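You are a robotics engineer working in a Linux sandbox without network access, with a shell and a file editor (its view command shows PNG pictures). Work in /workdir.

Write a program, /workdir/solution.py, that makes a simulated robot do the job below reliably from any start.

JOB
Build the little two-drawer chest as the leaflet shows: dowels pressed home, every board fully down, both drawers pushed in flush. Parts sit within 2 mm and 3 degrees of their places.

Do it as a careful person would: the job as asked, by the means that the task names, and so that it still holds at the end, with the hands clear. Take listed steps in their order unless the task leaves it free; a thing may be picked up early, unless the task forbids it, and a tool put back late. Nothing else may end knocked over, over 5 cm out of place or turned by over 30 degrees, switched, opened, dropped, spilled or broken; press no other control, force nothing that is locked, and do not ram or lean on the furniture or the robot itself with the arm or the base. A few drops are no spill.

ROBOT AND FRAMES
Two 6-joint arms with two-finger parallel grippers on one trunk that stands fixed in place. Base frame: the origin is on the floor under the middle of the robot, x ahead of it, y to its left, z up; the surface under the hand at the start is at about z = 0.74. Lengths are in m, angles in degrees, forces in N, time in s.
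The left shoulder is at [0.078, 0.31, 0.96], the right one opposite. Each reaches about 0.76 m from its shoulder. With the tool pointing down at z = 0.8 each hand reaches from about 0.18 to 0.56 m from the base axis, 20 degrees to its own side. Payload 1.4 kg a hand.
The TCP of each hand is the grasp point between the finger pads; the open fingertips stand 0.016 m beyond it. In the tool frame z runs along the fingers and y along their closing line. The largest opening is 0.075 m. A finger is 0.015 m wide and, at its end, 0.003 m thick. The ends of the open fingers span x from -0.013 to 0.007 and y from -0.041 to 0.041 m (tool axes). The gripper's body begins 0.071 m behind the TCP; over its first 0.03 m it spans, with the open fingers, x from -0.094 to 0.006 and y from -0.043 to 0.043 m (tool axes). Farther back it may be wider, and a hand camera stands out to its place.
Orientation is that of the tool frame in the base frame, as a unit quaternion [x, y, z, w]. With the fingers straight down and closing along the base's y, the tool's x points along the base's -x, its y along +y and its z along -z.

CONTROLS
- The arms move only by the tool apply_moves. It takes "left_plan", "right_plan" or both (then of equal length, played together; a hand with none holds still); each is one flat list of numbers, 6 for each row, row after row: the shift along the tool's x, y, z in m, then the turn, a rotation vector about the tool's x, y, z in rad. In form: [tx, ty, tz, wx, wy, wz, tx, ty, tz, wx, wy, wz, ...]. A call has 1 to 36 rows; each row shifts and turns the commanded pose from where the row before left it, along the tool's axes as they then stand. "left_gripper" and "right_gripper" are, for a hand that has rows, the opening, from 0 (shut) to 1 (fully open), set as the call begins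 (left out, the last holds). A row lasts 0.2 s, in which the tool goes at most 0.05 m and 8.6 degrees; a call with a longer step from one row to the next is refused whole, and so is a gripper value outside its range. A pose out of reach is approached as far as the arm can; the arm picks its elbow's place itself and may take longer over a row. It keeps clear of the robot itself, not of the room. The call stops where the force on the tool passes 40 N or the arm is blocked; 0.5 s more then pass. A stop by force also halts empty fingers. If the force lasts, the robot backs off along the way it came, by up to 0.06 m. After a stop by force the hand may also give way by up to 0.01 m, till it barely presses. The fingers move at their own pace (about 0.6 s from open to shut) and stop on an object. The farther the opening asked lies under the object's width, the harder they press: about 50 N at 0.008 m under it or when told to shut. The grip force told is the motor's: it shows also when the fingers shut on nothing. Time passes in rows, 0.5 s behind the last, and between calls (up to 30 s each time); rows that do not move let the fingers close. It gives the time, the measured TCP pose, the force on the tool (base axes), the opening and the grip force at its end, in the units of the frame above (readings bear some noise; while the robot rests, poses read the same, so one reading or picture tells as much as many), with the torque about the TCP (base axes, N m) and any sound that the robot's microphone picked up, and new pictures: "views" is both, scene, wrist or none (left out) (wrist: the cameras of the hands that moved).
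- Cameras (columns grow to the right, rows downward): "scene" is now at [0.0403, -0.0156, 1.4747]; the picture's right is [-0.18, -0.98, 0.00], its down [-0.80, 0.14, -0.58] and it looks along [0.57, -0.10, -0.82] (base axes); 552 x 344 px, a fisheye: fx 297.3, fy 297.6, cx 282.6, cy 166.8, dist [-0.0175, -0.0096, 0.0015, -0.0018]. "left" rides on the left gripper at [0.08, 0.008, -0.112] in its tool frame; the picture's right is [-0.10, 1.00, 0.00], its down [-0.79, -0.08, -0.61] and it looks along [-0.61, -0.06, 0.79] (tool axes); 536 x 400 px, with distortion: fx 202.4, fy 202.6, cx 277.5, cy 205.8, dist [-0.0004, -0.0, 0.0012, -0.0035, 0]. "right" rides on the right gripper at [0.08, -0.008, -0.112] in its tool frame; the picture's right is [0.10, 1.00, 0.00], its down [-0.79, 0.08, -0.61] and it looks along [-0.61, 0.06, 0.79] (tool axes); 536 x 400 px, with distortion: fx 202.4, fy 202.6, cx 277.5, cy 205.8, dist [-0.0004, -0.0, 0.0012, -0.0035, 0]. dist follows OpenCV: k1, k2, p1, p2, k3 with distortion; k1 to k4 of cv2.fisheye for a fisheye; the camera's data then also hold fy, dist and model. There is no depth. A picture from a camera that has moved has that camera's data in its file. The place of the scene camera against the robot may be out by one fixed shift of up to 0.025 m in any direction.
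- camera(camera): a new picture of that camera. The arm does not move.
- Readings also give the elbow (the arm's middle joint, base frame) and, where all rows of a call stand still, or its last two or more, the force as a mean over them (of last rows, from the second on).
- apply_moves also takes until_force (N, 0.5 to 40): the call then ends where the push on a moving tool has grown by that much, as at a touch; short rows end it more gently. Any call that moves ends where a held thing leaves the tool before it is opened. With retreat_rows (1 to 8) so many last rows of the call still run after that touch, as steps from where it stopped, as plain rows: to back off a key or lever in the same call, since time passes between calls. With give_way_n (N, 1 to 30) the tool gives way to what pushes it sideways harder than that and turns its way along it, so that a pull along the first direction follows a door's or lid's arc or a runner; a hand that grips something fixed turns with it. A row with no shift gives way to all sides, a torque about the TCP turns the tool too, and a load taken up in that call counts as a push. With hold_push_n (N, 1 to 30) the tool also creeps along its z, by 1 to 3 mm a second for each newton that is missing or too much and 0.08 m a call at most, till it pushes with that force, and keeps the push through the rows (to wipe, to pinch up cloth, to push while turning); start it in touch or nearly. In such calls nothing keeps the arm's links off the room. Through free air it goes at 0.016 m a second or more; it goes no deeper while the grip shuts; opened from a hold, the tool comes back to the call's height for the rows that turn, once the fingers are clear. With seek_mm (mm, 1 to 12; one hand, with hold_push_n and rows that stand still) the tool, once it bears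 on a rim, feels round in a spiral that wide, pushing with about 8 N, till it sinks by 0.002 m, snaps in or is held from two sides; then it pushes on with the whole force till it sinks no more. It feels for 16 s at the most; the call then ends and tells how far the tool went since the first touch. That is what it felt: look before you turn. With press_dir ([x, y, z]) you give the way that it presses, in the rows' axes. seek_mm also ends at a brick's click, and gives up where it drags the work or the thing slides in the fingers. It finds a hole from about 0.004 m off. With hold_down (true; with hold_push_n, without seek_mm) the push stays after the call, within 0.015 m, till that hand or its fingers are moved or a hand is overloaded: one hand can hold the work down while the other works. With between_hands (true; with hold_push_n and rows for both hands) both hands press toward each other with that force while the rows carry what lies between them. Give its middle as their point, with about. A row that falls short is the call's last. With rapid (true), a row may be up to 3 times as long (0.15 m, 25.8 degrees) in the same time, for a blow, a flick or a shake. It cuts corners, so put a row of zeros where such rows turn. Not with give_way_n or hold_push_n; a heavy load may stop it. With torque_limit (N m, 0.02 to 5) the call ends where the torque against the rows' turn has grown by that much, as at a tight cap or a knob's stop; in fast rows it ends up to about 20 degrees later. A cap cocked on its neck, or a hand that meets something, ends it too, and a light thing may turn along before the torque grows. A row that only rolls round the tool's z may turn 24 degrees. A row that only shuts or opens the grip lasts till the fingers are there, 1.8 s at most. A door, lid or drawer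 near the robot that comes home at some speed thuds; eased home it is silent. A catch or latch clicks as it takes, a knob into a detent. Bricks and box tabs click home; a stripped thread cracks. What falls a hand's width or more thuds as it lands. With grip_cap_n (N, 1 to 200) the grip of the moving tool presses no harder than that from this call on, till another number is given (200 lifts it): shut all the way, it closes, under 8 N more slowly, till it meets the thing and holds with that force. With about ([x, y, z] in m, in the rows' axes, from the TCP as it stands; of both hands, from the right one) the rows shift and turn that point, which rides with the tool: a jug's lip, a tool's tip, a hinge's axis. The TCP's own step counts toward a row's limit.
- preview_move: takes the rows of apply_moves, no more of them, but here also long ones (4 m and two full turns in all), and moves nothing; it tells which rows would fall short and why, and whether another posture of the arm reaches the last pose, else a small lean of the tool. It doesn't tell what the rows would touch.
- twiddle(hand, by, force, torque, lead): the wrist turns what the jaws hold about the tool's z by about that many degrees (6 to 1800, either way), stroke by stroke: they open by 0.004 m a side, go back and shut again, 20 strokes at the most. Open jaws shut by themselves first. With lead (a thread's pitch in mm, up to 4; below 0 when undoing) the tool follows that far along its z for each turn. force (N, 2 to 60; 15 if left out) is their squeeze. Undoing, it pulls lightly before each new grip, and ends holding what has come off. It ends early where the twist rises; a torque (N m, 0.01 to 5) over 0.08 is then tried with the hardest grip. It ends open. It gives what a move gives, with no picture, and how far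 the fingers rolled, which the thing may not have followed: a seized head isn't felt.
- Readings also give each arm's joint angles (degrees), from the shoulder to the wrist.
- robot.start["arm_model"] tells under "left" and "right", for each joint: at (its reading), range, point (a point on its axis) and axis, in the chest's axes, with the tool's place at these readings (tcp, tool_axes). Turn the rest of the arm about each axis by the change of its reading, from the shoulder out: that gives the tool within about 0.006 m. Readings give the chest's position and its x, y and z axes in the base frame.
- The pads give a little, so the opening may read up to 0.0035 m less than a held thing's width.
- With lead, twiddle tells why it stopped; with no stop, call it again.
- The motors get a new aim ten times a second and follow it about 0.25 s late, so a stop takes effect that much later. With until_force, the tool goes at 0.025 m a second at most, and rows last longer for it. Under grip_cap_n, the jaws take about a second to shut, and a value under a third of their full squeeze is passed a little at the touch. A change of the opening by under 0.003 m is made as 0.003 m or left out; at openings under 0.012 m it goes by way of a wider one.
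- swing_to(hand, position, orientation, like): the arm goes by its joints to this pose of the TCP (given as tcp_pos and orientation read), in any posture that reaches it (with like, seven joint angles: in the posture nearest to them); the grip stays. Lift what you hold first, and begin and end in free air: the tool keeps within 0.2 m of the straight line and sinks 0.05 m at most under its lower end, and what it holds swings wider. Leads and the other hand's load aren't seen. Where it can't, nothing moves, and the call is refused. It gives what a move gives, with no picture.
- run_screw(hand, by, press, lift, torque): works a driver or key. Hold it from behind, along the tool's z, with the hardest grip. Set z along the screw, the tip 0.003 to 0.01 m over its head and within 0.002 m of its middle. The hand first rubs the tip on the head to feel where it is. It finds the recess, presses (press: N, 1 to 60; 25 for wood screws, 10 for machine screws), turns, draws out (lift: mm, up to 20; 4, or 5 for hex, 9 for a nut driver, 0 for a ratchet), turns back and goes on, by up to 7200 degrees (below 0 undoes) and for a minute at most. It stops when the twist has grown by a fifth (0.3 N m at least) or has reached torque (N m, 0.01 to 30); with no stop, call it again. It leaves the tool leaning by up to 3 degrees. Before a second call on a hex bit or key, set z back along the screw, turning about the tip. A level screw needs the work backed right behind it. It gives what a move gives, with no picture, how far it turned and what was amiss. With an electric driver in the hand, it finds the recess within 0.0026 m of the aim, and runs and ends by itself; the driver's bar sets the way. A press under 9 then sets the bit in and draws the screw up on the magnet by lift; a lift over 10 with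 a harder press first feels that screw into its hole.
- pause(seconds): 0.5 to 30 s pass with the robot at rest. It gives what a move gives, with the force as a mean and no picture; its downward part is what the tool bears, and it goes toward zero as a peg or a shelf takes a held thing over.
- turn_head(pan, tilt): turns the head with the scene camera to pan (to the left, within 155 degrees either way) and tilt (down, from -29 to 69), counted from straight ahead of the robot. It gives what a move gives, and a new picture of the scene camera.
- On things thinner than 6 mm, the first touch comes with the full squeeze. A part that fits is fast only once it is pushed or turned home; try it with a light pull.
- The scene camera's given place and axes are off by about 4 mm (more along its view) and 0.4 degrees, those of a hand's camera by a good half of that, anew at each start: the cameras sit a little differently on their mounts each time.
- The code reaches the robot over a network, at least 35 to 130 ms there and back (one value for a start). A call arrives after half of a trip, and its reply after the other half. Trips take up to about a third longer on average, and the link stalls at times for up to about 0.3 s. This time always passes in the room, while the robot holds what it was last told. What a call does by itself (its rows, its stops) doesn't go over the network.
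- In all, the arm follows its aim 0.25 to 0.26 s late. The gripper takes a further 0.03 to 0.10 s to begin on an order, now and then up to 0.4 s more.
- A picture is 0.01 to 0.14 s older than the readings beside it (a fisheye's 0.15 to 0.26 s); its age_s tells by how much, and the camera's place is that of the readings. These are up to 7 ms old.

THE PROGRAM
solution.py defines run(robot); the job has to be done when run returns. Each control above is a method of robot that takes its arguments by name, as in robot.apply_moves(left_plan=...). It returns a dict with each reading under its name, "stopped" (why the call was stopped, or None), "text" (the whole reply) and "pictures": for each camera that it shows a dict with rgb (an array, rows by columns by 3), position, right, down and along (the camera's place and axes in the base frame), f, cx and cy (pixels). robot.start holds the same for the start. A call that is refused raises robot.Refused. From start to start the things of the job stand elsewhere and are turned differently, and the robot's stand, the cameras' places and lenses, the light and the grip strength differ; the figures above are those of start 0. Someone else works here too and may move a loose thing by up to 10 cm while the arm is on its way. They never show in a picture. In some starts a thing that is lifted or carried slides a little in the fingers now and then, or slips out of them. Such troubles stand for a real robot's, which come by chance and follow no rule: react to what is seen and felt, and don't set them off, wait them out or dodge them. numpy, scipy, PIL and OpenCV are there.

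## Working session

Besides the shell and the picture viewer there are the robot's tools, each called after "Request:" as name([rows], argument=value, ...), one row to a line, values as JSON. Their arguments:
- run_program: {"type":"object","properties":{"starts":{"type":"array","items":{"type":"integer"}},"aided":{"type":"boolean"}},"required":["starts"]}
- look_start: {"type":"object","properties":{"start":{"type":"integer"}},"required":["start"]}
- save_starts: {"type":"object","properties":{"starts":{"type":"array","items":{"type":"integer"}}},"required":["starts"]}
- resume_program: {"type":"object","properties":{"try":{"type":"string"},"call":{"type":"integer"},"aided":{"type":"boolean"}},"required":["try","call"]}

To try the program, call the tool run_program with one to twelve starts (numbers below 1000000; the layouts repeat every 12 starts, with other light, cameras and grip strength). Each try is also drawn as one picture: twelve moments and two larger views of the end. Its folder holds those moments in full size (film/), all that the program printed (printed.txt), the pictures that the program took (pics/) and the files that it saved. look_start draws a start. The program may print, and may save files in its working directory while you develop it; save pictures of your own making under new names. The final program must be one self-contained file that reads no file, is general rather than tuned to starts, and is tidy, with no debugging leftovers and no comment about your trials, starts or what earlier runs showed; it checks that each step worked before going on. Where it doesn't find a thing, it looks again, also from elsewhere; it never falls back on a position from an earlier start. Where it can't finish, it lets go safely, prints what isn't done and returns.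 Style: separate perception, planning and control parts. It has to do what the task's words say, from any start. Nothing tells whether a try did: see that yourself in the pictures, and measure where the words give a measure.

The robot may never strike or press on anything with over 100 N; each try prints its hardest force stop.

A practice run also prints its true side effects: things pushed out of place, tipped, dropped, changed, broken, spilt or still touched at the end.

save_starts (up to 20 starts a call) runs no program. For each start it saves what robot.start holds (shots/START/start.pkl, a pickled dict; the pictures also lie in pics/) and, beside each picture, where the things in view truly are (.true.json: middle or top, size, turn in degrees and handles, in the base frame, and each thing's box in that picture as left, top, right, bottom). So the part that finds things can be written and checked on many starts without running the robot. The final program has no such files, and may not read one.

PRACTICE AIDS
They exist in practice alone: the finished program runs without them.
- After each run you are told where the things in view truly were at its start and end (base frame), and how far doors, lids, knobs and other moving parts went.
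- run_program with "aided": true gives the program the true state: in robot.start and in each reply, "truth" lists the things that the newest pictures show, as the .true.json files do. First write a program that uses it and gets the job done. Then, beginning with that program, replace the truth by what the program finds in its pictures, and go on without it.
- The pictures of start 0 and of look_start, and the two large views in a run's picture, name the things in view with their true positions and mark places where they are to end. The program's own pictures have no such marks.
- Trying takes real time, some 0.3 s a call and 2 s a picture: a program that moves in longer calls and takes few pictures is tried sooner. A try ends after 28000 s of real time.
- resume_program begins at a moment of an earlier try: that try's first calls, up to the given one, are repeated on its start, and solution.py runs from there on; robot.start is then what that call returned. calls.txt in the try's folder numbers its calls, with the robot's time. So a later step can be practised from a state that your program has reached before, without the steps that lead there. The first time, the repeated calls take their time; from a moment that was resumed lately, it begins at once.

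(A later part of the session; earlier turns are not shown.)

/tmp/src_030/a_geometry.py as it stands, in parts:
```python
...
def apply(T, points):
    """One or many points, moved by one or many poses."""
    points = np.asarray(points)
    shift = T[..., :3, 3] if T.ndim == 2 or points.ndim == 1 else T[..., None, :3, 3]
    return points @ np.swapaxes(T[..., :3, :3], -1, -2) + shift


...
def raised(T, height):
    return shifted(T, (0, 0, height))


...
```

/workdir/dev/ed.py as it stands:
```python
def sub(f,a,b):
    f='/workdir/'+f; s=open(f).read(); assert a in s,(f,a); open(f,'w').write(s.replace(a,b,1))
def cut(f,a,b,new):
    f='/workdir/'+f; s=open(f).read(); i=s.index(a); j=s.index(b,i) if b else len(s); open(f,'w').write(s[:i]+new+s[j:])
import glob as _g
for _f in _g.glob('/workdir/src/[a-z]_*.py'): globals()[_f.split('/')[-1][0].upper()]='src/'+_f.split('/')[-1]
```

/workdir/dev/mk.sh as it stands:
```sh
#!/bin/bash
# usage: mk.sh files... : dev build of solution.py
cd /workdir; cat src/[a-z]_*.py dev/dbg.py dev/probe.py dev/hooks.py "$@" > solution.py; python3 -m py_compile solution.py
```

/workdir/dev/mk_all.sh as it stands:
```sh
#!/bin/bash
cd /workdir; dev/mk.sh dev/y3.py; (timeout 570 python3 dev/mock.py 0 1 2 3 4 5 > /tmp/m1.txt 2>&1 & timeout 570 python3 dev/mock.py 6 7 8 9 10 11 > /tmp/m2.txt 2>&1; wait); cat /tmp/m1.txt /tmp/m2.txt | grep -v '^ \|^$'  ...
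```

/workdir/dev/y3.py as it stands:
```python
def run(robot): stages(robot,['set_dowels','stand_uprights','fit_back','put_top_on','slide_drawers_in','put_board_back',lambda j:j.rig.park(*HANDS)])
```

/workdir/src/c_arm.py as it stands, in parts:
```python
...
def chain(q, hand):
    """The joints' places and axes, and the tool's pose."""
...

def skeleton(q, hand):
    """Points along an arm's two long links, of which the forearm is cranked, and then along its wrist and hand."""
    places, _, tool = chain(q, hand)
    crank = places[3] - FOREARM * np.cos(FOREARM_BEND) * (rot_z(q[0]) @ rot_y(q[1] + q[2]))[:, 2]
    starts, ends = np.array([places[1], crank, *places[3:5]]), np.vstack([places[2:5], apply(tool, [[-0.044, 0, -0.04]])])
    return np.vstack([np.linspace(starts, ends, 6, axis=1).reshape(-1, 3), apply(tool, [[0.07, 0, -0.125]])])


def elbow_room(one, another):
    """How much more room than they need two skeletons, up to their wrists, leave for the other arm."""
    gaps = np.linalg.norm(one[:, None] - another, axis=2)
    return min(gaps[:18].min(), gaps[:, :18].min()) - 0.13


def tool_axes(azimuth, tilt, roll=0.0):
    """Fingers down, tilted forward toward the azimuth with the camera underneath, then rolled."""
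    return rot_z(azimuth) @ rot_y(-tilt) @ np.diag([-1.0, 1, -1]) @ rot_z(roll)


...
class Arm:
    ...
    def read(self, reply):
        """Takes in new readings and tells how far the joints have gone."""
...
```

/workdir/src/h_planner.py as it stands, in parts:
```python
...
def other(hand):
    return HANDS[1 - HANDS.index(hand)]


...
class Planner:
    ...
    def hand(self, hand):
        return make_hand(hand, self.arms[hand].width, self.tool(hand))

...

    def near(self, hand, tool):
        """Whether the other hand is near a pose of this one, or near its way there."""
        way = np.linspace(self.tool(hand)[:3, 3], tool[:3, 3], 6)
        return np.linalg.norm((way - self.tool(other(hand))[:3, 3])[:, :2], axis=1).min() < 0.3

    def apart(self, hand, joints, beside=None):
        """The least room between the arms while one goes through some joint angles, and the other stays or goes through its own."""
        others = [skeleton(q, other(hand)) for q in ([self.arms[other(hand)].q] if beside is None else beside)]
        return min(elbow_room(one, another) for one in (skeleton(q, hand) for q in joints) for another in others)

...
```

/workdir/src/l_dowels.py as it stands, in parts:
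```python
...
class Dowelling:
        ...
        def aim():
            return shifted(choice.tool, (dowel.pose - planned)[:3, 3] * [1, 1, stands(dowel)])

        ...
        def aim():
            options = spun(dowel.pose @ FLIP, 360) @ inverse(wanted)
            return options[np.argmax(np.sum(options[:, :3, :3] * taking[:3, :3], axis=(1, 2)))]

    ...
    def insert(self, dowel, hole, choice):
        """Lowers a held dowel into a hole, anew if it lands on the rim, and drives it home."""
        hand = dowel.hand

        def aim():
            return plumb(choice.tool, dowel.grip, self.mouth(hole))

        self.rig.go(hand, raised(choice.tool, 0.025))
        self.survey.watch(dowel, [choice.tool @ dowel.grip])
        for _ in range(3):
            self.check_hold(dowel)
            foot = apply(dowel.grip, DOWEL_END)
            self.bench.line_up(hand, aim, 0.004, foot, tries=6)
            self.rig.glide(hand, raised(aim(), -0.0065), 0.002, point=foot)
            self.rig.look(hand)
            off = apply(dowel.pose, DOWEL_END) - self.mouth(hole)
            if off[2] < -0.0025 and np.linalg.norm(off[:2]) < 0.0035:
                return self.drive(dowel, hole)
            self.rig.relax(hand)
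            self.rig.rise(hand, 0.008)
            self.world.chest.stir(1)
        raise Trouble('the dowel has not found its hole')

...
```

```bash
cd /workdir; cat > /tmp/e.py <<'E'
exec(open('/workdir/dev/ed.py').read())
cut(C,"def skeleton(","def tool_axes",'''def skeleton(q, hand):
    """Points along an arm's two long links, and then along its wrist and hand."""
    places, _, tool = chain(q, hand)
    joints = np.vstack([places[1:5], apply(tool, [[-0.044, 0, -0.04]])])
    return np.vstack([np.linspace(joints[:-1], joints[1:], 6, axis=1).reshape(-1, 3), apply(tool, [[0.07, 0, -0.125]])])


def elbow_room(one, another):
    """How much more room than they need two skeletons, up to their hands, leave for the other arm; an elbow needs the most."""
    gaps = np.linalg.norm(one[:, None] - another, axis=2)
    gaps = np.minimum(gaps, gaps.T).min(axis=1)
    return min(gaps[:18].min() - 0.13, gaps[5] - 0.185)


''')
cut(H,"    def near(self","    def apart(",'''    def near(self, hand, tool):
        """Whether the other arm is near a pose of this hand, or near its way there."""
        way = np.linspace(self.tool(hand)[:3, 3], tool[:3, 3], 6)
        return (np.linalg.norm((way - self.tool(other(hand))[:3, 3])[:, :2], axis=1).min() < 0.3
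                or self.apart(hand, np.linspace(self.arms[hand].q, self.cal.joints(hand, tool), 4)) < 0.06)

''')
sub(L,"raised(aim(), -0.0065)","raised(aim(), -0.0075)")
sub(L,"off[2] < -0.0025 and np.linalg.norm(off[:2]) < 0.0035","off[2] < -0.0018 and np.linalg.norm(off[:2]) < 0.003")
E
python3 /tmp/e.py; dev/mk_all.sh; grep -c TROUBLE /tmp/mock*/log.txt
```

```text
layout 0: dow 758 1282; up 944 1596; fit_back 1005 1711; top_on 1058 1801; drw 1228 2111; board_back 1266 2180; <lambda> 1268 2189; calls 1268 t 2189.2000000000094 cpu 70
layout 1: dow 738 1216; up 926 1528; fit_back 993 1649; top_on 1044 1733; drw 1249 2092; board_back 1282 2147; <lambda> 1284 2156; calls 1284 t 2156.4000000000096 cpu 64
layout 2: FAILED dow ce
Trouble: no loose dowel can be taken
calls 630 t 1029.999999999995 cpu 24
layout 3: dow 702 1162; up 885 1469; fit_back 951 1586; top_on 1002 1670; drw 1178 1977; board_back 1214 2036; <lambda> 1216 2045; calls 1216 t 2044.8000000000031 cpu 59
layout 4: dow 729 1227; up 925 1563; fit_back 988 1681; top_on 1038 1762; drw 1248 2109; board_back 1280 2163; <lambda> 1282 2172; calls 1282 t 2172.400000000006 cpu 56
layout 5: dow 677 1125; up 858 1432; fit_back 921 1549; top_on 971 1630; drw 1160 1970; board_back 1193 2026; <lambda> 1195 2035; calls 1195 t 2035.0000000000034 cpu 59
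layout 6: dow 719 1201; up 928 1540; fit_back 1011 1690; top_on 1063 1776; drw 1256 2118; board_back 1293 2183; <lambda> 1295 2192; calls 1295 t 2192.4000000000096 cpu 65
layout 7: dow 765 1317; up 961 1661; fit_back 1028 1784; top_on 1083 1882; drw 1276 2242; board_back 1308 2297; <lambda> 1310 2306; calls 1310 t 2306.0000000000177 cpu 68
layout 8: dow 667 1132; up 853 1435; fit_back 937 1584; top_on 987 1668; drw 1166 1983; board_back 1200 2045; <lambda> 1202 2055; calls 1202 t 2054.600000000002 cpu 67
layout 9: dow 680 1142; up 871 1466; fit_back 939 1593; top_on 992 1682; drw 1205 2050; board_back 1241 2108; <lambda> 1243 2118; calls 1243 t 2117.600000000008 cpu 62
layout 10: dow 592 1013; up 800 1353; fit_back 881 1503; top_on 934 1596; drw 1109 1913; board_back 1146 1979; <lambda> 1148 1988; calls 1148 t 1988.000000000002 cpu 61
layout 11: dow 715 1211; up 920 1548; fit_back 1006 1711; top_on 1059 1804; drw 1249 2144; board_back 1284 2203; <lambda> 1286 2212; calls 1286 t 2212.4000000000055 cpu 68
/tmp/mock0/log.txt:0
/tmp/mock1/log.txt:0
/tmp/mock10/log.txt:0
/tmp/mock11/log.txt:0
/tmp/mock2/log.txt:25
/tmp/mock3/log.txt:0
/tmp/mock4/log.txt:0
/tmp/mock5/log.txt:0
/tmp/mock6/log.txt:0
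/tmp/mock7/log.txt:0
/tmp/mock8/log.txt:0
/tmp/mock9/log.txt:0
```

```bash
cd /workdir; dev/mk.sh dev/y3.py; rm -rf /tmp/src_034; cp -r src /tmp/src_034; df -h /workdir | tail -1; du -sh runs
```

```text
/dev/vda        252G  7.9G   74G  10% /
6.5G	runs
```

Request:
run_program(starts=[114,115,116,117,118,119,120,121,122,123,124,125], aided=true)

```text
start 114: the program ran to its end; ended at 3549 s after 1449 calls; force stops 0; side effects: none; picture: runs/034_start114/film.png
truly, at the start (base frame, m): chest plinth middle [0.588, -0.048, 0.757], turned -92.0 degrees; chest side middle [0.512, 0.234, 0.791], turned -92.0 degrees; chest partition middle [0.503, 0.14, 0.791], turned -92.0 degrees; chest side middle [0.511, 0.187, 0.791], turned -92.0 degrees; hardboard back middle [0.514, 0.277, 0.786], turned -2.0 degrees; chest top middle [0.403, -0.041, 0.794], turned -92.0 degrees; trinket drawer middle [0.401, -0.335, 0.785], turned -156.0 degrees; trinket drawer middle [0.58, -0.328, 0.785], turned -92.0 degrees; fluted dowel middle [0.42, -0.194, 0.753], turned 112.0 degrees; fluted dowel middle [0.537, -0.196, 0.753], turned 50.0 degrees; fluted dowel middle [0.682, -0.267, 0.75], turned -33.0 degrees; purple t-shirt middle [0.529, 0.457, 0.773], its own corners (two of the hem, then the upper outer ends) [[0.551, 0.401, 0.741], [0.504, 0.451, 0.741], [0.54, 0.563, 0.744], [0.565, 0.485, 0.741]], the middle of its top edge [0.559, 0.47, 0.802], 18% lying open; blue work board middle [0.503, -0.045, 0.757], turned -92.0 degrees
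truly, at the end (base frame, m): chest plinth middle [0.504, -0.039, 0.757], turned -90.0 degrees; chest side middle [0.42, 0.234, 0.791], turned -92.0 degrees; chest partition middle [0.411, 0.14, 0.791], turned -92.0 degrees; chest side middle [0.419, 0.187, 0.791], turned -92.0 degrees; hardboard back middle [0.421, 0.277, 0.786], turned -2.0 degrees; chest top middle [0.287, -0.015, 0.794], turned -92.0 degrees; trinket drawer middle [0.313, -0.335, 0.785], turned -155.0 degrees; trinket drawer middle [0.492, -0.327, 0.785], turned -92.0 degrees; fluted dowel middle [0.461, -0.166, 0.77], turned -34.0 degrees; fluted dowel middle [0.534, -0.039, 0.77], turned -7.0 degrees; fluted dowel middle [0.342, -0.143, 0.753], turned -127.0 degrees; fluted dowel middle [0.534, 0.089, 0.77], turned -136.0 degrees; blue work board middle [0.412, -0.045, 0.757], turned -92.0 degrees; purple t-shirt middle [0.529, 0.457, 0.773], its own corners (two of the hem, then the upper outer ends) [[0.551, 0.401, 0.741], [0.504, 0.451, 0.741], [0.54, 0.563, 0.744], [0.565, 0.485, 0.741]], the middle of its top edge [0.559, 0.47, 0.802], 18% lying open; chest leaflet middle [0.851, -0.092, 0.873], turned -96.0 degrees
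FAILED set_dowels 
    return self.take_next()
           ~~~~~~~~~~~~~~^^
  File "solution.py", line 2462, in take_next
    raise Trouble('no loose dowel can be taken')
<run_path>.Trouble: no loose dowel can be taken

calls 1449 t 3548.8 cpu 454

start 115: the program ran to its end; ended at 1959 s after 938 calls; force stops 0; side effects: none; picture: runs/034_start115/film.png
truly, at the start (base frame, m): chest plinth middle [0.571, 0.168, 0.757], turned -89.0 degrees; chest side middle [0.483, 0.446, 0.791], turned -89.0 degrees; chest partition middle [0.477, 0.352, 0.791], turned -89.0 degrees; chest side middle [0.483, 0.399, 0.791], turned -89.0 degrees; hardboard back middle [0.482, 0.489, 0.786], turned 1.0 degrees; chest top middle [0.386, 0.166, 0.794], turned -89.0 degrees; trinket drawer middle [0.404, -0.114, 0.785], turned -89.0 degrees; trinket drawer middle [0.607, -0.119, 0.785], turned -146.0 degrees; fluted dowel middle [0.395, -0.045, 0.753], turned 62.0 degrees; fluted dowel middle [0.659, -0.006, 0.753], turned -97.0 degrees; fluted dowel middle [0.436, 0.008, 0.753], turned -91.0 degrees; fluted dowel middle [0.678, 0.116, 0.744], turned 14.0 degrees; fluted dowel middle [0.416, -0.034, 0.753], turned 76.0 degrees; blue work board middle [0.486, 0.167, 0.757], turned -89.0 degrees; folded teal t-shirt middle [0.51, -0.383, 0.771], turned -89.0 degrees; folded teal t-shirt middle [0.518, -0.378, 0.75], turned -91.0 degrees
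truly, at the end (base frame, m): chest plinth middle [0.57, 0.169, 0.757], turned -90.0 degrees; chest side middle [0.57, 0.297, 0.808], turned -90.0 degrees; chest partition middle [0.564, 0.169, 0.808], turned -90.0 degrees; chest side middle [0.572, 0.041, 0.808], turned -89.0 degrees; chest top middle [0.57, 0.169, 0.861], turned -90.0 degrees; trinket drawer middle [0.554, 0.105, 0.802], turned -89.0 degrees; trinket drawer middle [0.553, 0.233, 0.802], turned -90.0 degrees; folded teal t-shirt middle [0.51, -0.383, 0.771], turned -89.0 degrees; purple t-shirt middle [0.529, 0.657, 0.773], its own corners (two of the hem, then the upper outer ends) [[0.551, 0.601, 0.741], [0.504, 0.651, 0.741], [0.54, 0.763, 0.744], [0.565, 0.685, 0.741]], the middle of its top edge [0.559, 0.67, 0.802], 18% lying open; folded teal t-shirt middle [0.518, -0.378, 0.75], turned -91.0 degrees
set_dowels 578 1187; stand_uprights 690 1413; fit_back 731 1499; put_top_on 761 1569; slide_drawers_in 903 1889; put_board_back 936 1949; <lambda> 938 1959; calls 938 t 1958.6 cpu 109

start 116: the program ran to its end; ended at 2122 s after 1008 calls; force stops 0; side effects: none; picture: runs/034_start116/film.png
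truly, at the start (base frame, m): chest plinth middle [0.6, -0.012, 0.757], turned -91.0 degrees; chest side middle [0.521, 0.269, 0.791], turned -91.0 degrees; chest partition middle [0.512, 0.175, 0.791], turned -91.0 degrees; chest side middle [0.52, 0.222, 0.791], turned -91.0 degrees; hardboard back middle [0.522, 0.312, 0.786], turned -1.0 degrees; chest top middle [0.415, -0.008, 0.794], turned -91.0 degrees; trinket drawer middle [0.425, -0.288, 0.785], turned -91.0 degrees; trinket drawer middle [0.568, -0.29, 0.785], turned 178.0 degrees; fluted dowel middle [0.429, -0.216, 0.753], turned 95.0 degrees; fluted dowel middle [0.628, -0.167, 0.753], turned 60.0 degrees; fluted dowel middle [0.597, -0.163, 0.753], turned 101.0 degrees; fluted dowel middle [0.651, -0.228, 0.753], turned 146.0 degrees; purple t-shirt middle [0.529, 0.507, 0.773], its own corners (two of the hem, then the upper outer ends) [[0.551, 0.451, 0.741], [0.504, 0.501, 0.741], [0.54, 0.613, 0.744], [0.565, 0.535, 0.741]], the middle of its top edge [0.559, 0.52, 0.802], 18% lying open; blue work board middle [0.515, -0.01, 0.757], turned -91.0 degrees
truly, at the end (base frame, m): chest plinth middle [0.593, -0.016, 0.757], turned -92.0 degrees; chest side middle [0.597, 0.112, 0.808], turned -92.0 degrees; chest partition middle [0.585, -0.016, 0.808], turned -92.0 degrees; chest side middle [0.588, -0.143, 0.808], turned -91.0 degrees; chest top middle [0.592, -0.016, 0.861], turned -92.0 degrees; trinket drawer middle [0.576, 0.049, 0.802], turned -93.0 degrees; trinket drawer middle [0.572, -0.079, 0.802], turned -91.0 degrees; folded teal t-shirt middle [0.51, -0.533, 0.771], turned -89.0 degrees; purple t-shirt middle [0.529, 0.507, 0.773], its own corners (two of the hem, then the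 upper outer ends) [[0.551, 0.451, 0.741], [0.504, 0.501, 0.741], [0.54, 0.613, 0.744], [0.565, 0.535, 0.741]], the middle of its top edge [0.559, 0.52, 0.802], 18% lying open; folded teal t-shirt middle [0.518, -0.528, 0.75], turned -91.0 degrees
set_dowels 551 1147; stand_uprights 709 1444; fit_back 777 1603; put_top_on 811 1679; slide_drawers_in 969 2047; put_board_back 1006 2112; <lambda> 1008 2122; calls 1008 t 2122.4 cpu 140

start 117: the program ran to its end; ended at 1892 s after 944 calls; force stops 0; side effects: none; picture: runs/034_start117/film.png
truly, at the start (base frame, m): chest plinth middle [0.585, 0.1, 0.757], turned -90.0 degrees; chest side middle [0.5, 0.379, 0.791], turned -90.0 degrees; chest partition middle [0.493, 0.285, 0.791], turned -90.0 degrees; chest side middle [0.5, 0.332, 0.791], turned -90.0 degrees; hardboard back middle [0.5, 0.422, 0.786], turned 0.0 degrees; chest top middle [0.4, 0.1, 0.794], turned -90.0 degrees; trinket drawer middle [0.415, -0.18, 0.785], turned -90.0 degrees; trinket drawer middle [0.582, -0.2, 0.785], turned 78.0 degrees; fluted dowel middle [0.492, -0.018, 0.753], turned -57.0 degrees; fluted dowel middle [0.442, -0.048, 0.753], turned -50.0 degrees; fluted dowel middle [0.478, -0.049, 0.753], turned 87.0 degrees; fluted dowel middle [0.522, -0.103, 0.753], turned 95.0 degrees; folded teal t-shirt middle [0.51, -0.433, 0.771], turned -89.0 degrees; blue work board middle [0.5, 0.1, 0.757], turned -90.0 degrees; folded teal t-shirt middle [0.518, -0.428, 0.75], turned -91.0 degrees
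truly, at the end (base frame, m): chest plinth middle [0.577, 0.098, 0.757], turned -90.0 degrees; chest side middle [0.577, 0.226, 0.808], turned -90.0 degrees; chest partition middle [0.57, 0.098, 0.808], turned -91.0 degrees; chest side middle [0.577, -0.03, 0.808], turned -90.0 degrees; chest top middle [0.576, 0.098, 0.861], turned -90.0 degrees; trinket drawer middle [0.558, 0.035, 0.802], turned -92.0 degrees; trinket drawer middle [0.559, 0.162, 0.802], turned -89.0 degrees; folded teal t-shirt middle [0.51, -0.433, 0.771], turned -89.0 degrees; purple t-shirt middle [0.529, 0.608, 0.773], its own corners (two of the hem, then the upper outer ends) [[0.551, 0.551, 0.741], [0.504, 0.601, 0.741], [0.539, 0.713, 0.744], [0.565, 0.636, 0.741]], the middle of its top edge [0.559, 0.62, 0.802], 18% lying open; folded teal t-shirt middle [0.518, -0.428, 0.75], turned -91.0 degrees
set_dowels 529 1051; stand_uprights 676 1330; fit_back 744 1479; put_top_on 783 1550; slide_drawers_in 908 1820; put_board_back 942 1882; <lambda> 944 1891; calls 944 t 1891.4 cpu 103

start 118: the program ran to its end; ended at 1946 s after 951 calls; force stops 0; side effects: none; picture: runs/034_start118/film.png
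truly, at the start (base frame, m): chest plinth middle [0.585, -0.05, 0.757], turned -90.0 degrees; chest side middle [0.5, 0.229, 0.791], turned -90.0 degrees; chest partition middle [0.493, 0.135, 0.791], turned -90.0 degrees; chest side middle [0.5, 0.182, 0.791], turned -90.0 degrees; hardboard back middle [0.5, 0.272, 0.786], turned 0.0 degrees; chest top middle [0.4, -0.05, 0.794], turned -90.0 degrees; trinket drawer middle [0.397, -0.354, 0.785], turned -157.0 degrees; trinket drawer middle [0.687, -0.345, 0.785], turned -104.0 degrees; fluted dowel middle [0.416, -0.201, 0.753], turned -71.0 degrees; fluted dowel middle [0.44, -0.228, 0.767], turned -90.0 degrees; fluted dowel middle [0.557, -0.292, 0.753], turned -79.0 degrees; fluted dowel middle [0.707, -0.132, 0.744], turned -21.0 degrees; purple t-shirt middle [0.529, 0.458, 0.773], its own corners (two of the hem, then the upper outer ends) [[0.551, 0.401, 0.741], [0.504, 0.451, 0.741], [0.539, 0.563, 0.744], [0.565, 0.486, 0.741]], the middle of its top edge [0.559, 0.47, 0.802], 18% lying open; folded teal t-shirt middle [0.51, -0.583, 0.771], turned -89.0 degrees; folded teal t-shirt middle [0.519, -0.578, 0.75], turned -91.0 degrees
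truly, at the end (base frame, m): chest plinth middle [0.584, -0.052, 0.757], turned -91.0 degrees; chest side middle [0.586, 0.076, 0.808], turned -91.0 degrees; chest partition middle [0.578, -0.052, 0.808], turned -91.0 degrees; chest side middle [0.583, -0.18, 0.808], turned -91.0 degrees; chest top middle [0.584, -0.052, 0.861], turned -91.0 degrees; trinket drawer middle [0.568, 0.012, 0.802], turned -90.0 degrees; trinket drawer middle [0.566, -0.116, 0.802], turned -91.0 degrees; folded teal t-shirt middle [0.51, -0.583, 0.771], turned -89.0 degrees; purple t-shirt middle [0.529, 0.458, 0.773], its own corners (two of the hem, then the upper outer ends) [[0.551, 0.401, 0.741], [0.504, 0.451, 0.741], [0.539, 0.563, 0.744], [0.565, 0.486, 0.741]], the middle of its top edge [0.559, 0.47, 0.802], 18% lying open; folded teal t-shirt middle [0.519, -0.578, 0.75], turned -91.0 degrees
set_dowels 496 976; stand_uprights 626 1236; fit_back 743 1508; put_top_on 772 1566; slide_drawers_in 919 1882; put_board_back 949 1936; <lambda> 951 1946; calls 951 t 1946.0 cpu 109

start 119: the program ran to its end; ended at 2732 s after 1337 calls; force stops 1, the hardest at 40 N; side effects: none; picture: runs/034_start119/film.png
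truly, at the start (base frame, m): chest plinth middle [0.635, -0.05, 0.757], turned -90.0 degrees; chest side middle [0.55, 0.229, 0.791], turned -90.0 degrees; chest partition middle [0.543, 0.135, 0.791], turned -90.0 degrees; chest side middle [0.55, 0.182, 0.791], turned -90.0 degrees; hardboard back middle [0.55, 0.272, 0.786], turned 0.0 degrees; chest top middle [0.45, -0.05, 0.794], turned -90.0 degrees; trinket drawer middle [0.424, -0.352, 0.785], turned -138.0 degrees; trinket drawer middle [0.642, -0.362, 0.785], turned -101.0 degrees; fluted dowel middle [0.552, -0.256, 0.753], turned 55.0 degrees; fluted dowel middle [0.703, -0.229, 0.753], turned -54.0 degrees; fluted dowel middle [0.45, -0.205, 0.753], turned 82.0 degrees; fluted dowel middle [0.743, -0.127, 0.744], turned 2.0 degrees; fluted dowel middle [0.556, -0.204, 0.753], turned 70.0 degrees; blue work board middle [0.55, -0.05, 0.757], turned -90.0 degrees; purple t-shirt middle [0.579, 0.457, 0.773], its own corners (two of the hem, then the upper outer ends) [[0.601, 0.401, 0.741], [0.554, 0.451, 0.741], [0.59, 0.563, 0.744], [0.615, 0.485, 0.741]], the middle of its top edge [0.609, 0.47, 0.802], 18% lying open
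truly, at the end (base frame, m): chest plinth middle [0.629, -0.051, 0.757], turned -90.0 degrees; chest side middle [0.63, 0.077, 0.808], turned -90.0 degrees; chest partition middle [0.623, -0.051, 0.808], turned -90.0 degrees; chest side middle [0.628, -0.179, 0.808], turned -90.0 degrees; chest top middle [0.628, -0.051, 0.861], turned -90.0 degrees; trinket drawer middle [0.612, 0.013, 0.802], turned -90.0 degrees; trinket drawer middle [0.611, -0.114, 0.802], turned -90.0 degrees; folded teal t-shirt middle [0.56, -0.583, 0.771], turned -89.0 degrees; purple t-shirt middle [0.579, 0.457, 0.773], its own corners (two of the hem, then the upper outer ends) [[0.601, 0.401, 0.741], [0.554, 0.451, 0.741], [0.59, 0.563, 0.744], [0.615, 0.485, 0.741]], the middle of its top edge [0.609, 0.47, 0.802], 18% lying open; folded teal t-shirt middle [0.568, -0.578, 0.75], turned -91.0 degrees
set_dowels 745 1528; stand_uprights 989 1965; fit_back 1048 2097; put_top_on 1121 2267; slide_drawers_in 1272 2616; put_board_back 1335 2722; <lambda> 1337 2732; calls 1337 t 2732.2 cpu 148

start 120: the program ran to its end; ended at 2038 s after 1012 calls; force stops 0; side effects: dc board is still touched; picture: runs/034_start120/film.png
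truly, at the start (base frame, m): chest plinth middle [0.62, 0.015, 0.757], turned -90.0 degrees; chest side middle [0.535, 0.294, 0.791], turned -90.0 degrees; chest partition middle [0.528, 0.2, 0.791], turned -90.0 degrees; chest side middle [0.535, 0.247, 0.791], turned -90.0 degrees; hardboard back middle [0.535, 0.337, 0.786], turned 0.0 degrees; chest top middle [0.435, 0.015, 0.794], turned -90.0 degrees; trinket drawer middle [0.451, -0.265, 0.785], turned -90.0 degrees; trinket drawer middle [0.623, -0.265, 0.785], turned -90.0 degrees; fluted dowel middle [0.51, -0.143, 0.753], turned 88.0 degrees; fluted dowel middle [0.46, -0.189, 0.753], turned 73.0 degrees; fluted dowel middle [0.709, -0.187, 0.753], turned 15.0 degrees; fluted dowel middle [0.67, -0.186, 0.753], turned -4.0 degrees; fluted dowel middle [0.737, -0.126, 0.744], turned 5.0 degrees; fluted dowel middle [0.534, -0.136, 0.753], turned 57.0 degrees; blue work board middle [0.535, 0.015, 0.757], turned -90.0 degrees; purple t-shirt middle [0.579, 0.557, 0.773], its own corners (two of the hem, then the upper outer ends) [[0.601, 0.501, 0.741], [0.554, 0.551, 0.741], [0.59, 0.663, 0.744], [0.615, 0.585, 0.741]], the middle of its top edge [0.609, 0.57, 0.802], 18% lying open
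truly, at the end (base frame, m): chest plinth middle [0.449, 0.014, 0.757], turned -90.0 degrees; chest side middle [0.451, 0.142, 0.808], turned -91.0 degrees; chest partition middle [0.443, 0.014, 0.808], turned -90.0 degrees; chest side middle [0.449, -0.113, 0.808], turned -90.0 degrees; chest top middle [0.45, 0.014, 0.861], turned -90.0 degrees; trinket drawer middle [0.432, 0.078, 0.802], turned -90.0 degrees; trinket drawer middle [0.43, -0.05, 0.802], turned -89.0 degrees; blue work board middle [0.363, 0.015, 0.757], turned -90.0 degrees; folded teal t-shirt middle [0.56, -0.483, 0.771], turned -89.0 degrees; folded teal t-shirt middle [0.568, -0.478, 0.75], turned -91.0 degrees; purple t-shirt middle [0.579, 0.557, 0.773], its own corners (two of the hem, then the upper outer ends) [[0.601, 0.501, 0.741], [0.554, 0.551, 0.741], [0.59, 0.663, 0.744], [0.615, 0.585, 0.741]], the middle of its top edge [0.609, 0.57, 0.802], 18% lying open
set_dowels 562 1121; stand_uprights 677 1351; fit_back 777 1562; put_top_on 819 1646; slide_drawers_in 934 1920; FAILED put_board_back ^^^^^^^^^^^^^^^^^^^^^^^^^^^^^^^^^^^^^^^^^^^^^^^^^^^^^^^
  File "solution.py", line 1826, in send
    raise Trouble(fault)
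<run_path>.Trouble: right hand out of reach, approached as far as the arm can

calls 1012 t 2038.0 cpu 111

start 121: the program ran to its end; ended at 2156 s after 1012 calls; force stops 0; side effects: none; picture: runs/034_start121/film.png
truly, at the start (base frame, m): chest plinth middle [0.585, 0.1, 0.757], turned -90.0 degrees; chest side middle [0.5, 0.379, 0.791], turned -90.0 degrees; chest partition middle [0.494, 0.285, 0.791], turned -90.0 degrees; chest side middle [0.5, 0.332, 0.791], turned -90.0 degrees; hardboard back middle [0.5, 0.422, 0.786], turned 0.0 degrees; chest top middle [0.4, 0.1, 0.794], turned -90.0 degrees; trinket drawer middle [0.415, -0.18, 0.785], turned -90.0 degrees; trinket drawer middle [0.56, -0.184, 0.785], turned 174.0 degrees; fluted dowel middle [0.445, -0.107, 0.753], turned 38.0 degrees; fluted dowel middle [0.377, -0.053, 0.753], turned 71.0 degrees; fluted dowel middle [0.698, 0.02, 0.744], turned 135.0 degrees; fluted dowel middle [0.385, -0.107, 0.753], turned -83.0 degrees; blue work board middle [0.5, 0.1, 0.757], turned -90.0 degrees; folded teal t-shirt middle [0.51, -0.433, 0.771], turned -89.0 degrees; folded teal t-shirt middle [0.518, -0.428, 0.75], turned -91.0 degrees
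truly, at the end (base frame, m): chest plinth middle [0.584, 0.101, 0.757], turned -90.0 degrees; chest side middle [0.584, 0.229, 0.808], turned -90.0 degrees; chest partition middle [0.577, 0.101, 0.808], turned -90.0 degrees; chest side middle [0.584, -0.027, 0.808], turned -90.0 degrees; chest top middle [0.583, 0.101, 0.861], turned -90.0 degrees; trinket drawer middle [0.566, 0.165, 0.802], turned -90.0 degrees; trinket drawer middle [0.566, 0.037, 0.802], turned -90.0 degrees; folded teal t-shirt middle [0.51, -0.433, 0.771], turned -89.0 degrees; purple t-shirt middle [0.529, 0.607, 0.773], its own corners (two of the hem, then the upper outer ends) [[0.551, 0.551, 0.741], [0.504, 0.601, 0.741], [0.54, 0.713, 0.744], [0.565, 0.635, 0.741]], the middle of its top edge [0.559, 0.62, 0.802], 18% lying open; folded teal t-shirt middle [0.518, -0.428, 0.75], turned -91.0 degrees
set_dowels 633 1315; stand_uprights 748 1559; fit_back 790 1645; put_top_on 822 1713; slide_drawers_in 970 2074; put_board_back 1010 2145; <lambda> 1012 2156; calls 1012 t 2155.6 cpu 129

start 122: the program ran to its end; ended at 1576 s after 822 calls; force stops 0; side effects: dc middle is still touched; picture: runs/034_start122/film.png
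truly, at the start (base frame, m): chest plinth middle [0.585, 0.2, 0.757], turned -90.0 degrees; chest side middle [0.5, 0.479, 0.791], turned -90.0 degrees; chest partition middle [0.493, 0.385, 0.791], turned -90.0 degrees; chest side middle [0.5, 0.432, 0.791], turned -90.0 degrees; hardboard back middle [0.5, 0.522, 0.786], turned 0.0 degrees; chest top middle [0.4, 0.2, 0.794], turned -90.0 degrees; trinket drawer middle [0.394, -0.1, 0.785], turned -7.0 degrees; trinket drawer middle [0.587, -0.08, 0.785], turned -90.0 degrees; fluted dowel middle [0.48, 0.022, 0.767], turned -76.0 degrees; fluted dowel middle [0.437, -0.002, 0.753], turned 68.0 degrees; fluted dowel middle [0.58, 0.053, 0.753], turned 52.0 degrees; blue work board middle [0.5, 0.2, 0.757], turned -90.0 degrees; folded teal t-shirt middle [0.51, -0.333, 0.771], turned -89.0 degrees; folded teal t-shirt middle [0.518, -0.328, 0.75], turned -91.0 degrees
truly, at the end (base frame, m): chest plinth middle [0.439, 0.201, 0.757], turned -90.0 degrees; chest side middle [0.352, 0.478, 0.791], turned -90.0 degrees; chest partition middle [0.431, 0.201, 0.833], turned -89.0 degrees; chest side middle [0.353, 0.431, 0.791], turned -90.0 degrees; hardboard back middle [0.353, 0.521, 0.786], turned 0.0 degrees; chest top middle [0.253, 0.199, 0.794], turned -90.0 degrees; trinket drawer middle [0.216, -0.13, 0.785], turned 0.0 degrees; trinket drawer middle [0.425, -0.103, 0.785], turned -89.0 degrees; fluted dowel middle [0.397, 0.2, 0.77], turned -35.0 degrees; fluted dowel middle [0.469, 0.201, 0.77], turned -92.0 degrees; fluted dowel middle [0.468, 0.328, 0.77], turned -20.0 degrees; fluted dowel middle [0.396, 0.328, 0.77], turned -65.0 degrees; fluted dowel middle [0.397, 0.073, 0.77], turned 13.0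 degrees; fluted dowel middle [0.469, 0.073, 0.77], turned 121.0 degrees; blue work board middle [0.352, 0.199, 0.757], turned -90.0 degrees; chest leaflet middle [0.832, 0.122, 0.873], turned -96.0 degrees
set_dowels 544 1098; FAILED stand_uprights )
    ~~~~~~~~~~^^^^^^^^^^^^^^^^^^^^^^^
  File "solution.py", line 2799, in mount
    raise Trouble(f'the {part.name} has not found its pegs')
<run_path>.Trouble: the partition has not found its pegs

calls 822 t 1575.9 cpu 77

start 123: the program ran to its end; ended at 1957 s after 898 calls; force stops 0; side effects: none; picture: runs/034_start123/film.png
truly, at the start (base frame, m): chest plinth middle [0.6, 0.04, 0.757], turned -90.0 degrees; chest side middle [0.516, 0.32, 0.791], turned -90.0 degrees; chest partition middle [0.509, 0.226, 0.791], turned -90.0 degrees; chest side middle [0.516, 0.273, 0.791], turned -90.0 degrees; hardboard back middle [0.516, 0.363, 0.786], turned 0.0 degrees; chest top middle [0.415, 0.041, 0.794], turned -90.0 degrees; trinket drawer middle [0.447, -0.275, 0.785], turned -92.0 degrees; trinket drawer middle [0.601, -0.24, 0.785], turned -90.0 degrees; fluted dowel middle [0.508, -0.168, 0.753], turned -148.0 degrees; fluted dowel middle [0.691, -0.105, 0.753], turned 167.0 degrees; fluted dowel middle [0.457, -0.179, 0.753], turned -43.0 degrees; fluted dowel middle [0.396, -0.113, 0.753], turned 98.0 degrees; blue work board middle [0.515, 0.041, 0.757], turned -90.0 degrees
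truly, at the end (base frame, m): chest plinth middle [0.599, 0.038, 0.757], turned -90.0 degrees; chest side middle [0.6, 0.166, 0.808], turned -91.0 degrees; chest partition middle [0.592, 0.038, 0.808], turned -91.0 degrees; chest side middle [0.598, -0.09, 0.808], turned -90.0 degrees; chest top middle [0.598, 0.038, 0.861], turned -90.0 degrees; trinket drawer middle [0.579, -0.025, 0.802], turned -92.0 degrees; trinket drawer middle [0.582, 0.102, 0.802], turned -91.0 degrees; folded teal t-shirt middle [0.51, -0.483, 0.771], turned -89.0 degrees; purple t-shirt middle [0.529, 0.557, 0.773], its own corners (two of the hem, then the upper outer ends) [[0.551, 0.501, 0.741], [0.504, 0.551, 0.741], [0.54, 0.663, 0.744], [0.565, 0.585, 0.741]], the middle of its top edge [0.559, 0.57, 0.802], 18% lying open; folded teal t-shirt middle [0.518, -0.478, 0.75], turned -91.0 degrees
set_dowels 492 1017; stand_uprights 606 1261; fit_back 656 1368; put_top_on 699 1481; slide_drawers_in 860 1872; put_board_back 896 1946; <lambda> 898 1956; calls 898 t 1956.5 cpu 110

start 124: the program ran to its end; ended at 2268 s after 1103 calls; force stops 0; side effects: none; picture: runs/034_start124/film.png
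truly, at the start (base frame, m): chest plinth middle [0.584, 0.198, 0.757], turned -89.0 degrees; chest side middle [0.493, 0.475, 0.791], turned -89.0 degrees; chest partition middle [0.488, 0.381, 0.791], turned -89.0 degrees; chest side middle [0.494, 0.428, 0.791], turned -89.0 degrees; hardboard back middle [0.492, 0.518, 0.786], turned 1.0 degrees; chest top middle [0.399, 0.194, 0.794], turned -89.0 degrees; trinket drawer middle [0.377, -0.116, 0.785], turned -76.0 degrees; trinket drawer middle [0.542, -0.086, 0.785], turned 17.0 degrees; fluted dowel middle [0.437, -0.013, 0.753], turned 87.0 degrees; fluted dowel middle [0.398, -0.015, 0.753], turned -171.0 degrees; fluted dowel middle [0.474, 0.041, 0.753], turned 84.0 degrees; fluted dowel middle [0.702, 0.057, 0.744], turned -166.0 degrees; folded teal t-shirt middle [0.51, -0.333, 0.771], turned -89.0 degrees; folded teal t-shirt middle [0.518, -0.328, 0.75], turned -91.0 degrees; blue work board middle [0.499, 0.196, 0.757], turned -89.0 degrees
truly, at the end (base frame, m): chest plinth middle [0.58, 0.197, 0.757], turned -89.0 degrees; chest side middle [0.577, 0.325, 0.808], turned -88.0 degrees; chest partition middle [0.573, 0.197, 0.808], turned -88.0 degrees; chest side middle [0.582, 0.069, 0.808], turned -88.0 degrees; chest top middle [0.579, 0.197, 0.861], turned -89.0 degrees; trinket drawer middle [0.563, 0.132, 0.802], turned -88.0 degrees; trinket drawer middle [0.561, 0.26, 0.802], turned -88.0 degrees; folded teal t-shirt middle [0.51, -0.333, 0.771], turned -89.0 degrees; purple t-shirt middle [0.529, 0.708, 0.773], its own corners (two of the hem, then the upper outer ends) [[0.551, 0.651, 0.741], [0.504, 0.701, 0.741], [0.539, 0.813, 0.744], [0.565, 0.736, 0.741]], the middle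 of its top edge [0.559, 0.72, 0.802], 18% lying open; folded teal t-shirt middle [0.518, -0.328, 0.75], turned -91.0 degrees
set_dowels 623 1295; stand_uprights 803 1635; fit_back 857 1738; put_top_on 899 1824; slide_drawers_in 1065 2192; put_board_back 1101 2258; <lambda> 1103 2268; calls 1103 t 2267.8 cpu 119

start 125: the program ran to its end; ended at 1014 s after 513 calls; force stops 0; side effects: none; picture: runs/034_start125/film.png
truly, at the start (base frame, m): chest plinth middle [0.597, 0.155, 0.757], turned -91.0 degrees; chest side middle [0.518, 0.436, 0.791], turned -91.0 degrees; chest partition middle [0.51, 0.342, 0.791], turned -91.0 degrees; chest side middle [0.517, 0.389, 0.791], turned -91.0 degrees; hardboard back middle [0.519, 0.479, 0.786], turned -1.0 degrees; chest top middle [0.412, 0.159, 0.794], turned -91.0 degrees; trinket drawer middle [0.421, -0.121, 0.785], turned -91.0 degrees; trinket drawer middle [0.613, -0.173, 0.785], turned -96.0 degrees; fluted dowel middle [0.408, -0.019, 0.767], turned -91.0 degrees; fluted dowel middle [0.487, -0.048, 0.753], turned 76.0 degrees; fluted dowel middle [0.497, 0.025, 0.753], turned 10.0 degrees; blue work board middle [0.512, 0.157, 0.757], turned -91.0 degrees; folded teal t-shirt middle [0.51, -0.383, 0.771], turned -89.0 degrees; folded teal t-shirt middle [0.518, -0.378, 0.75], turned -91.0 degrees
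truly, at the end (base frame, m): chest plinth middle [0.504, 0.153, 0.757], turned -91.0 degrees; chest side middle [0.425, 0.434, 0.791], turned -91.0 degrees; chest partition middle [0.417, 0.34, 0.791], turned -91.0 degrees; chest side middle [0.424, 0.387, 0.791], turned -91.0 degrees; hardboard back middle [0.426, 0.477, 0.786], turned -1.0 degrees; chest top middle [0.319, 0.158, 0.794], turned -91.0 degrees; trinket drawer middle [0.329, -0.123, 0.785], turned -91.0 degrees; trinket drawer middle [0.522, -0.175, 0.785], turned -96.0 degrees; fluted dowel middle [0.465, 0.281, 0.77], turned -147.0 degrees; fluted dowel middle [0.46, 0.027, 0.77], turned 43.0 degrees; fluted dowel middle [0.739, 0.009, 0.744], turned 179.0 degrees; blue work board middle [0.419, 0.155, 0.757], turned -91.0 degrees; chest leaflet middle [0.838, 0.135, 0.873], turned -89.0 degrees; purple t-shirt middle [0.529, 0.657, 0.773], its own corners (two of the hem, then the upper outer ends) [[0.551, 0.601, 0.741], [0.504, 0.651, 0.741], [0.54, 0.763, 0.744], [0.565, 0.685, 0.741]], the middle of its top edge [0.559, 0.67, 0.802], 18% lying open; folded teal t-shirt middle [0.518, -0.378, 0.75], turned -91.0 degrees; folded teal t-shirt middle [0.51, -0.383, 0.771], turned -89.0 degrees
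FAILED set_dowels 
    return self.take_next()
           ~~~~~~~~~~~~~~^^
  File "solution.py", line 2462, in take_next
    raise Trouble('no loose dowel can be taken')
<run_path>.Trouble: no loose dowel can be taken

calls 513 t 1014.0 cpu 78
```

```bash
cd /workdir; ls; ls src dev; wc -l src/*.py; ls runs | tail -30
```

```text
__pycache__
dev
pics
runs
shots
solution.py
src
start0
tmp
dev:
bot1.py
cal1.py
cal2.py
cal3.py
cell0.py
cr.py
crop.py
dbg.py
drift.py
e1.py
e2.py
e3.py
e4.py
e5.py
e6.py
e7.py
ed.py
env.py
fitkin.py
fr.py
g1.py
g2.py
geo.py
hooks.py
innov.py
ins.sh
jt.py
jumps.py
kin.py
lay.py
lg.sh
lib0.py
mk.sh
mk_all.sh
mock.py
mock2.py
mont.py
presses.py
presses2.py
probe.py
replay.py
ser.py
stiff.py
t1.py
t10.py
t11.py
t12.py
t13.py
t14.py
t2.py
t20.py
t21.py
t22.py
t23.py
t24.py
t25.py
t26.py
t27.py
t28.py
t29.py
t3.py
t30.py
t31.py
t32.py
t33.py
t34.py
t35.py
t36.py
t37.py
t38.py
t39.py
t4.py
t40.py
t41.py
t42.py
t43.py
t44.py
t45.py
t5.py
t6.py
t7.py
t8.py
t9.py
tr.py
view.py
x1.py
x2.py
x3.py
x4.py
x5.py
x6.py
x7.py
x8.py
y1.py
y2.py
y3.py
y4.py
y5.py
y9.py

src:
a_geometry.py
b_kit.py
c_arm.py
d_vision.py
e_calibration.py
f_search.py
g_grips.py
h_planner.py
i_control.py
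j_survey.py
k_board.py
l_dowels.py
m_carcass.py
n_drawers.py
z_job.py
zz_run.py
   118 src/a_geometry.py
   171 src/b_kit.py
   149 src/c_arm.py
   391 src/d_vision.py
    97 src/e_calibration.py
   235 src/f_search.py
   167 src/g_grips.py
   423 src/h_planner.py
   231 src/i_control.py
   194 src/j_survey.py
   183 src/k_board.py
   288 src/l_dowels.py
   187 src/m_carcass.py
   147 src/n_drawers.py
   123 src/z_job.py
    19 src/zz_run.py
  3123 total
030_start103
030_start104
030_start105
030_start106
030_start107
030_start96
030_start97
030_start98
030_start99
031_start4
032_start108
032_start109
032_start110
032_start111
033_start108
033_start110
033_start112
033_start113
034_start114
034_start115
034_start116
034_start117
034_start118
034_start119
034_start120
034_start121
034_start122
034_start123
034_start124
034_start125
```

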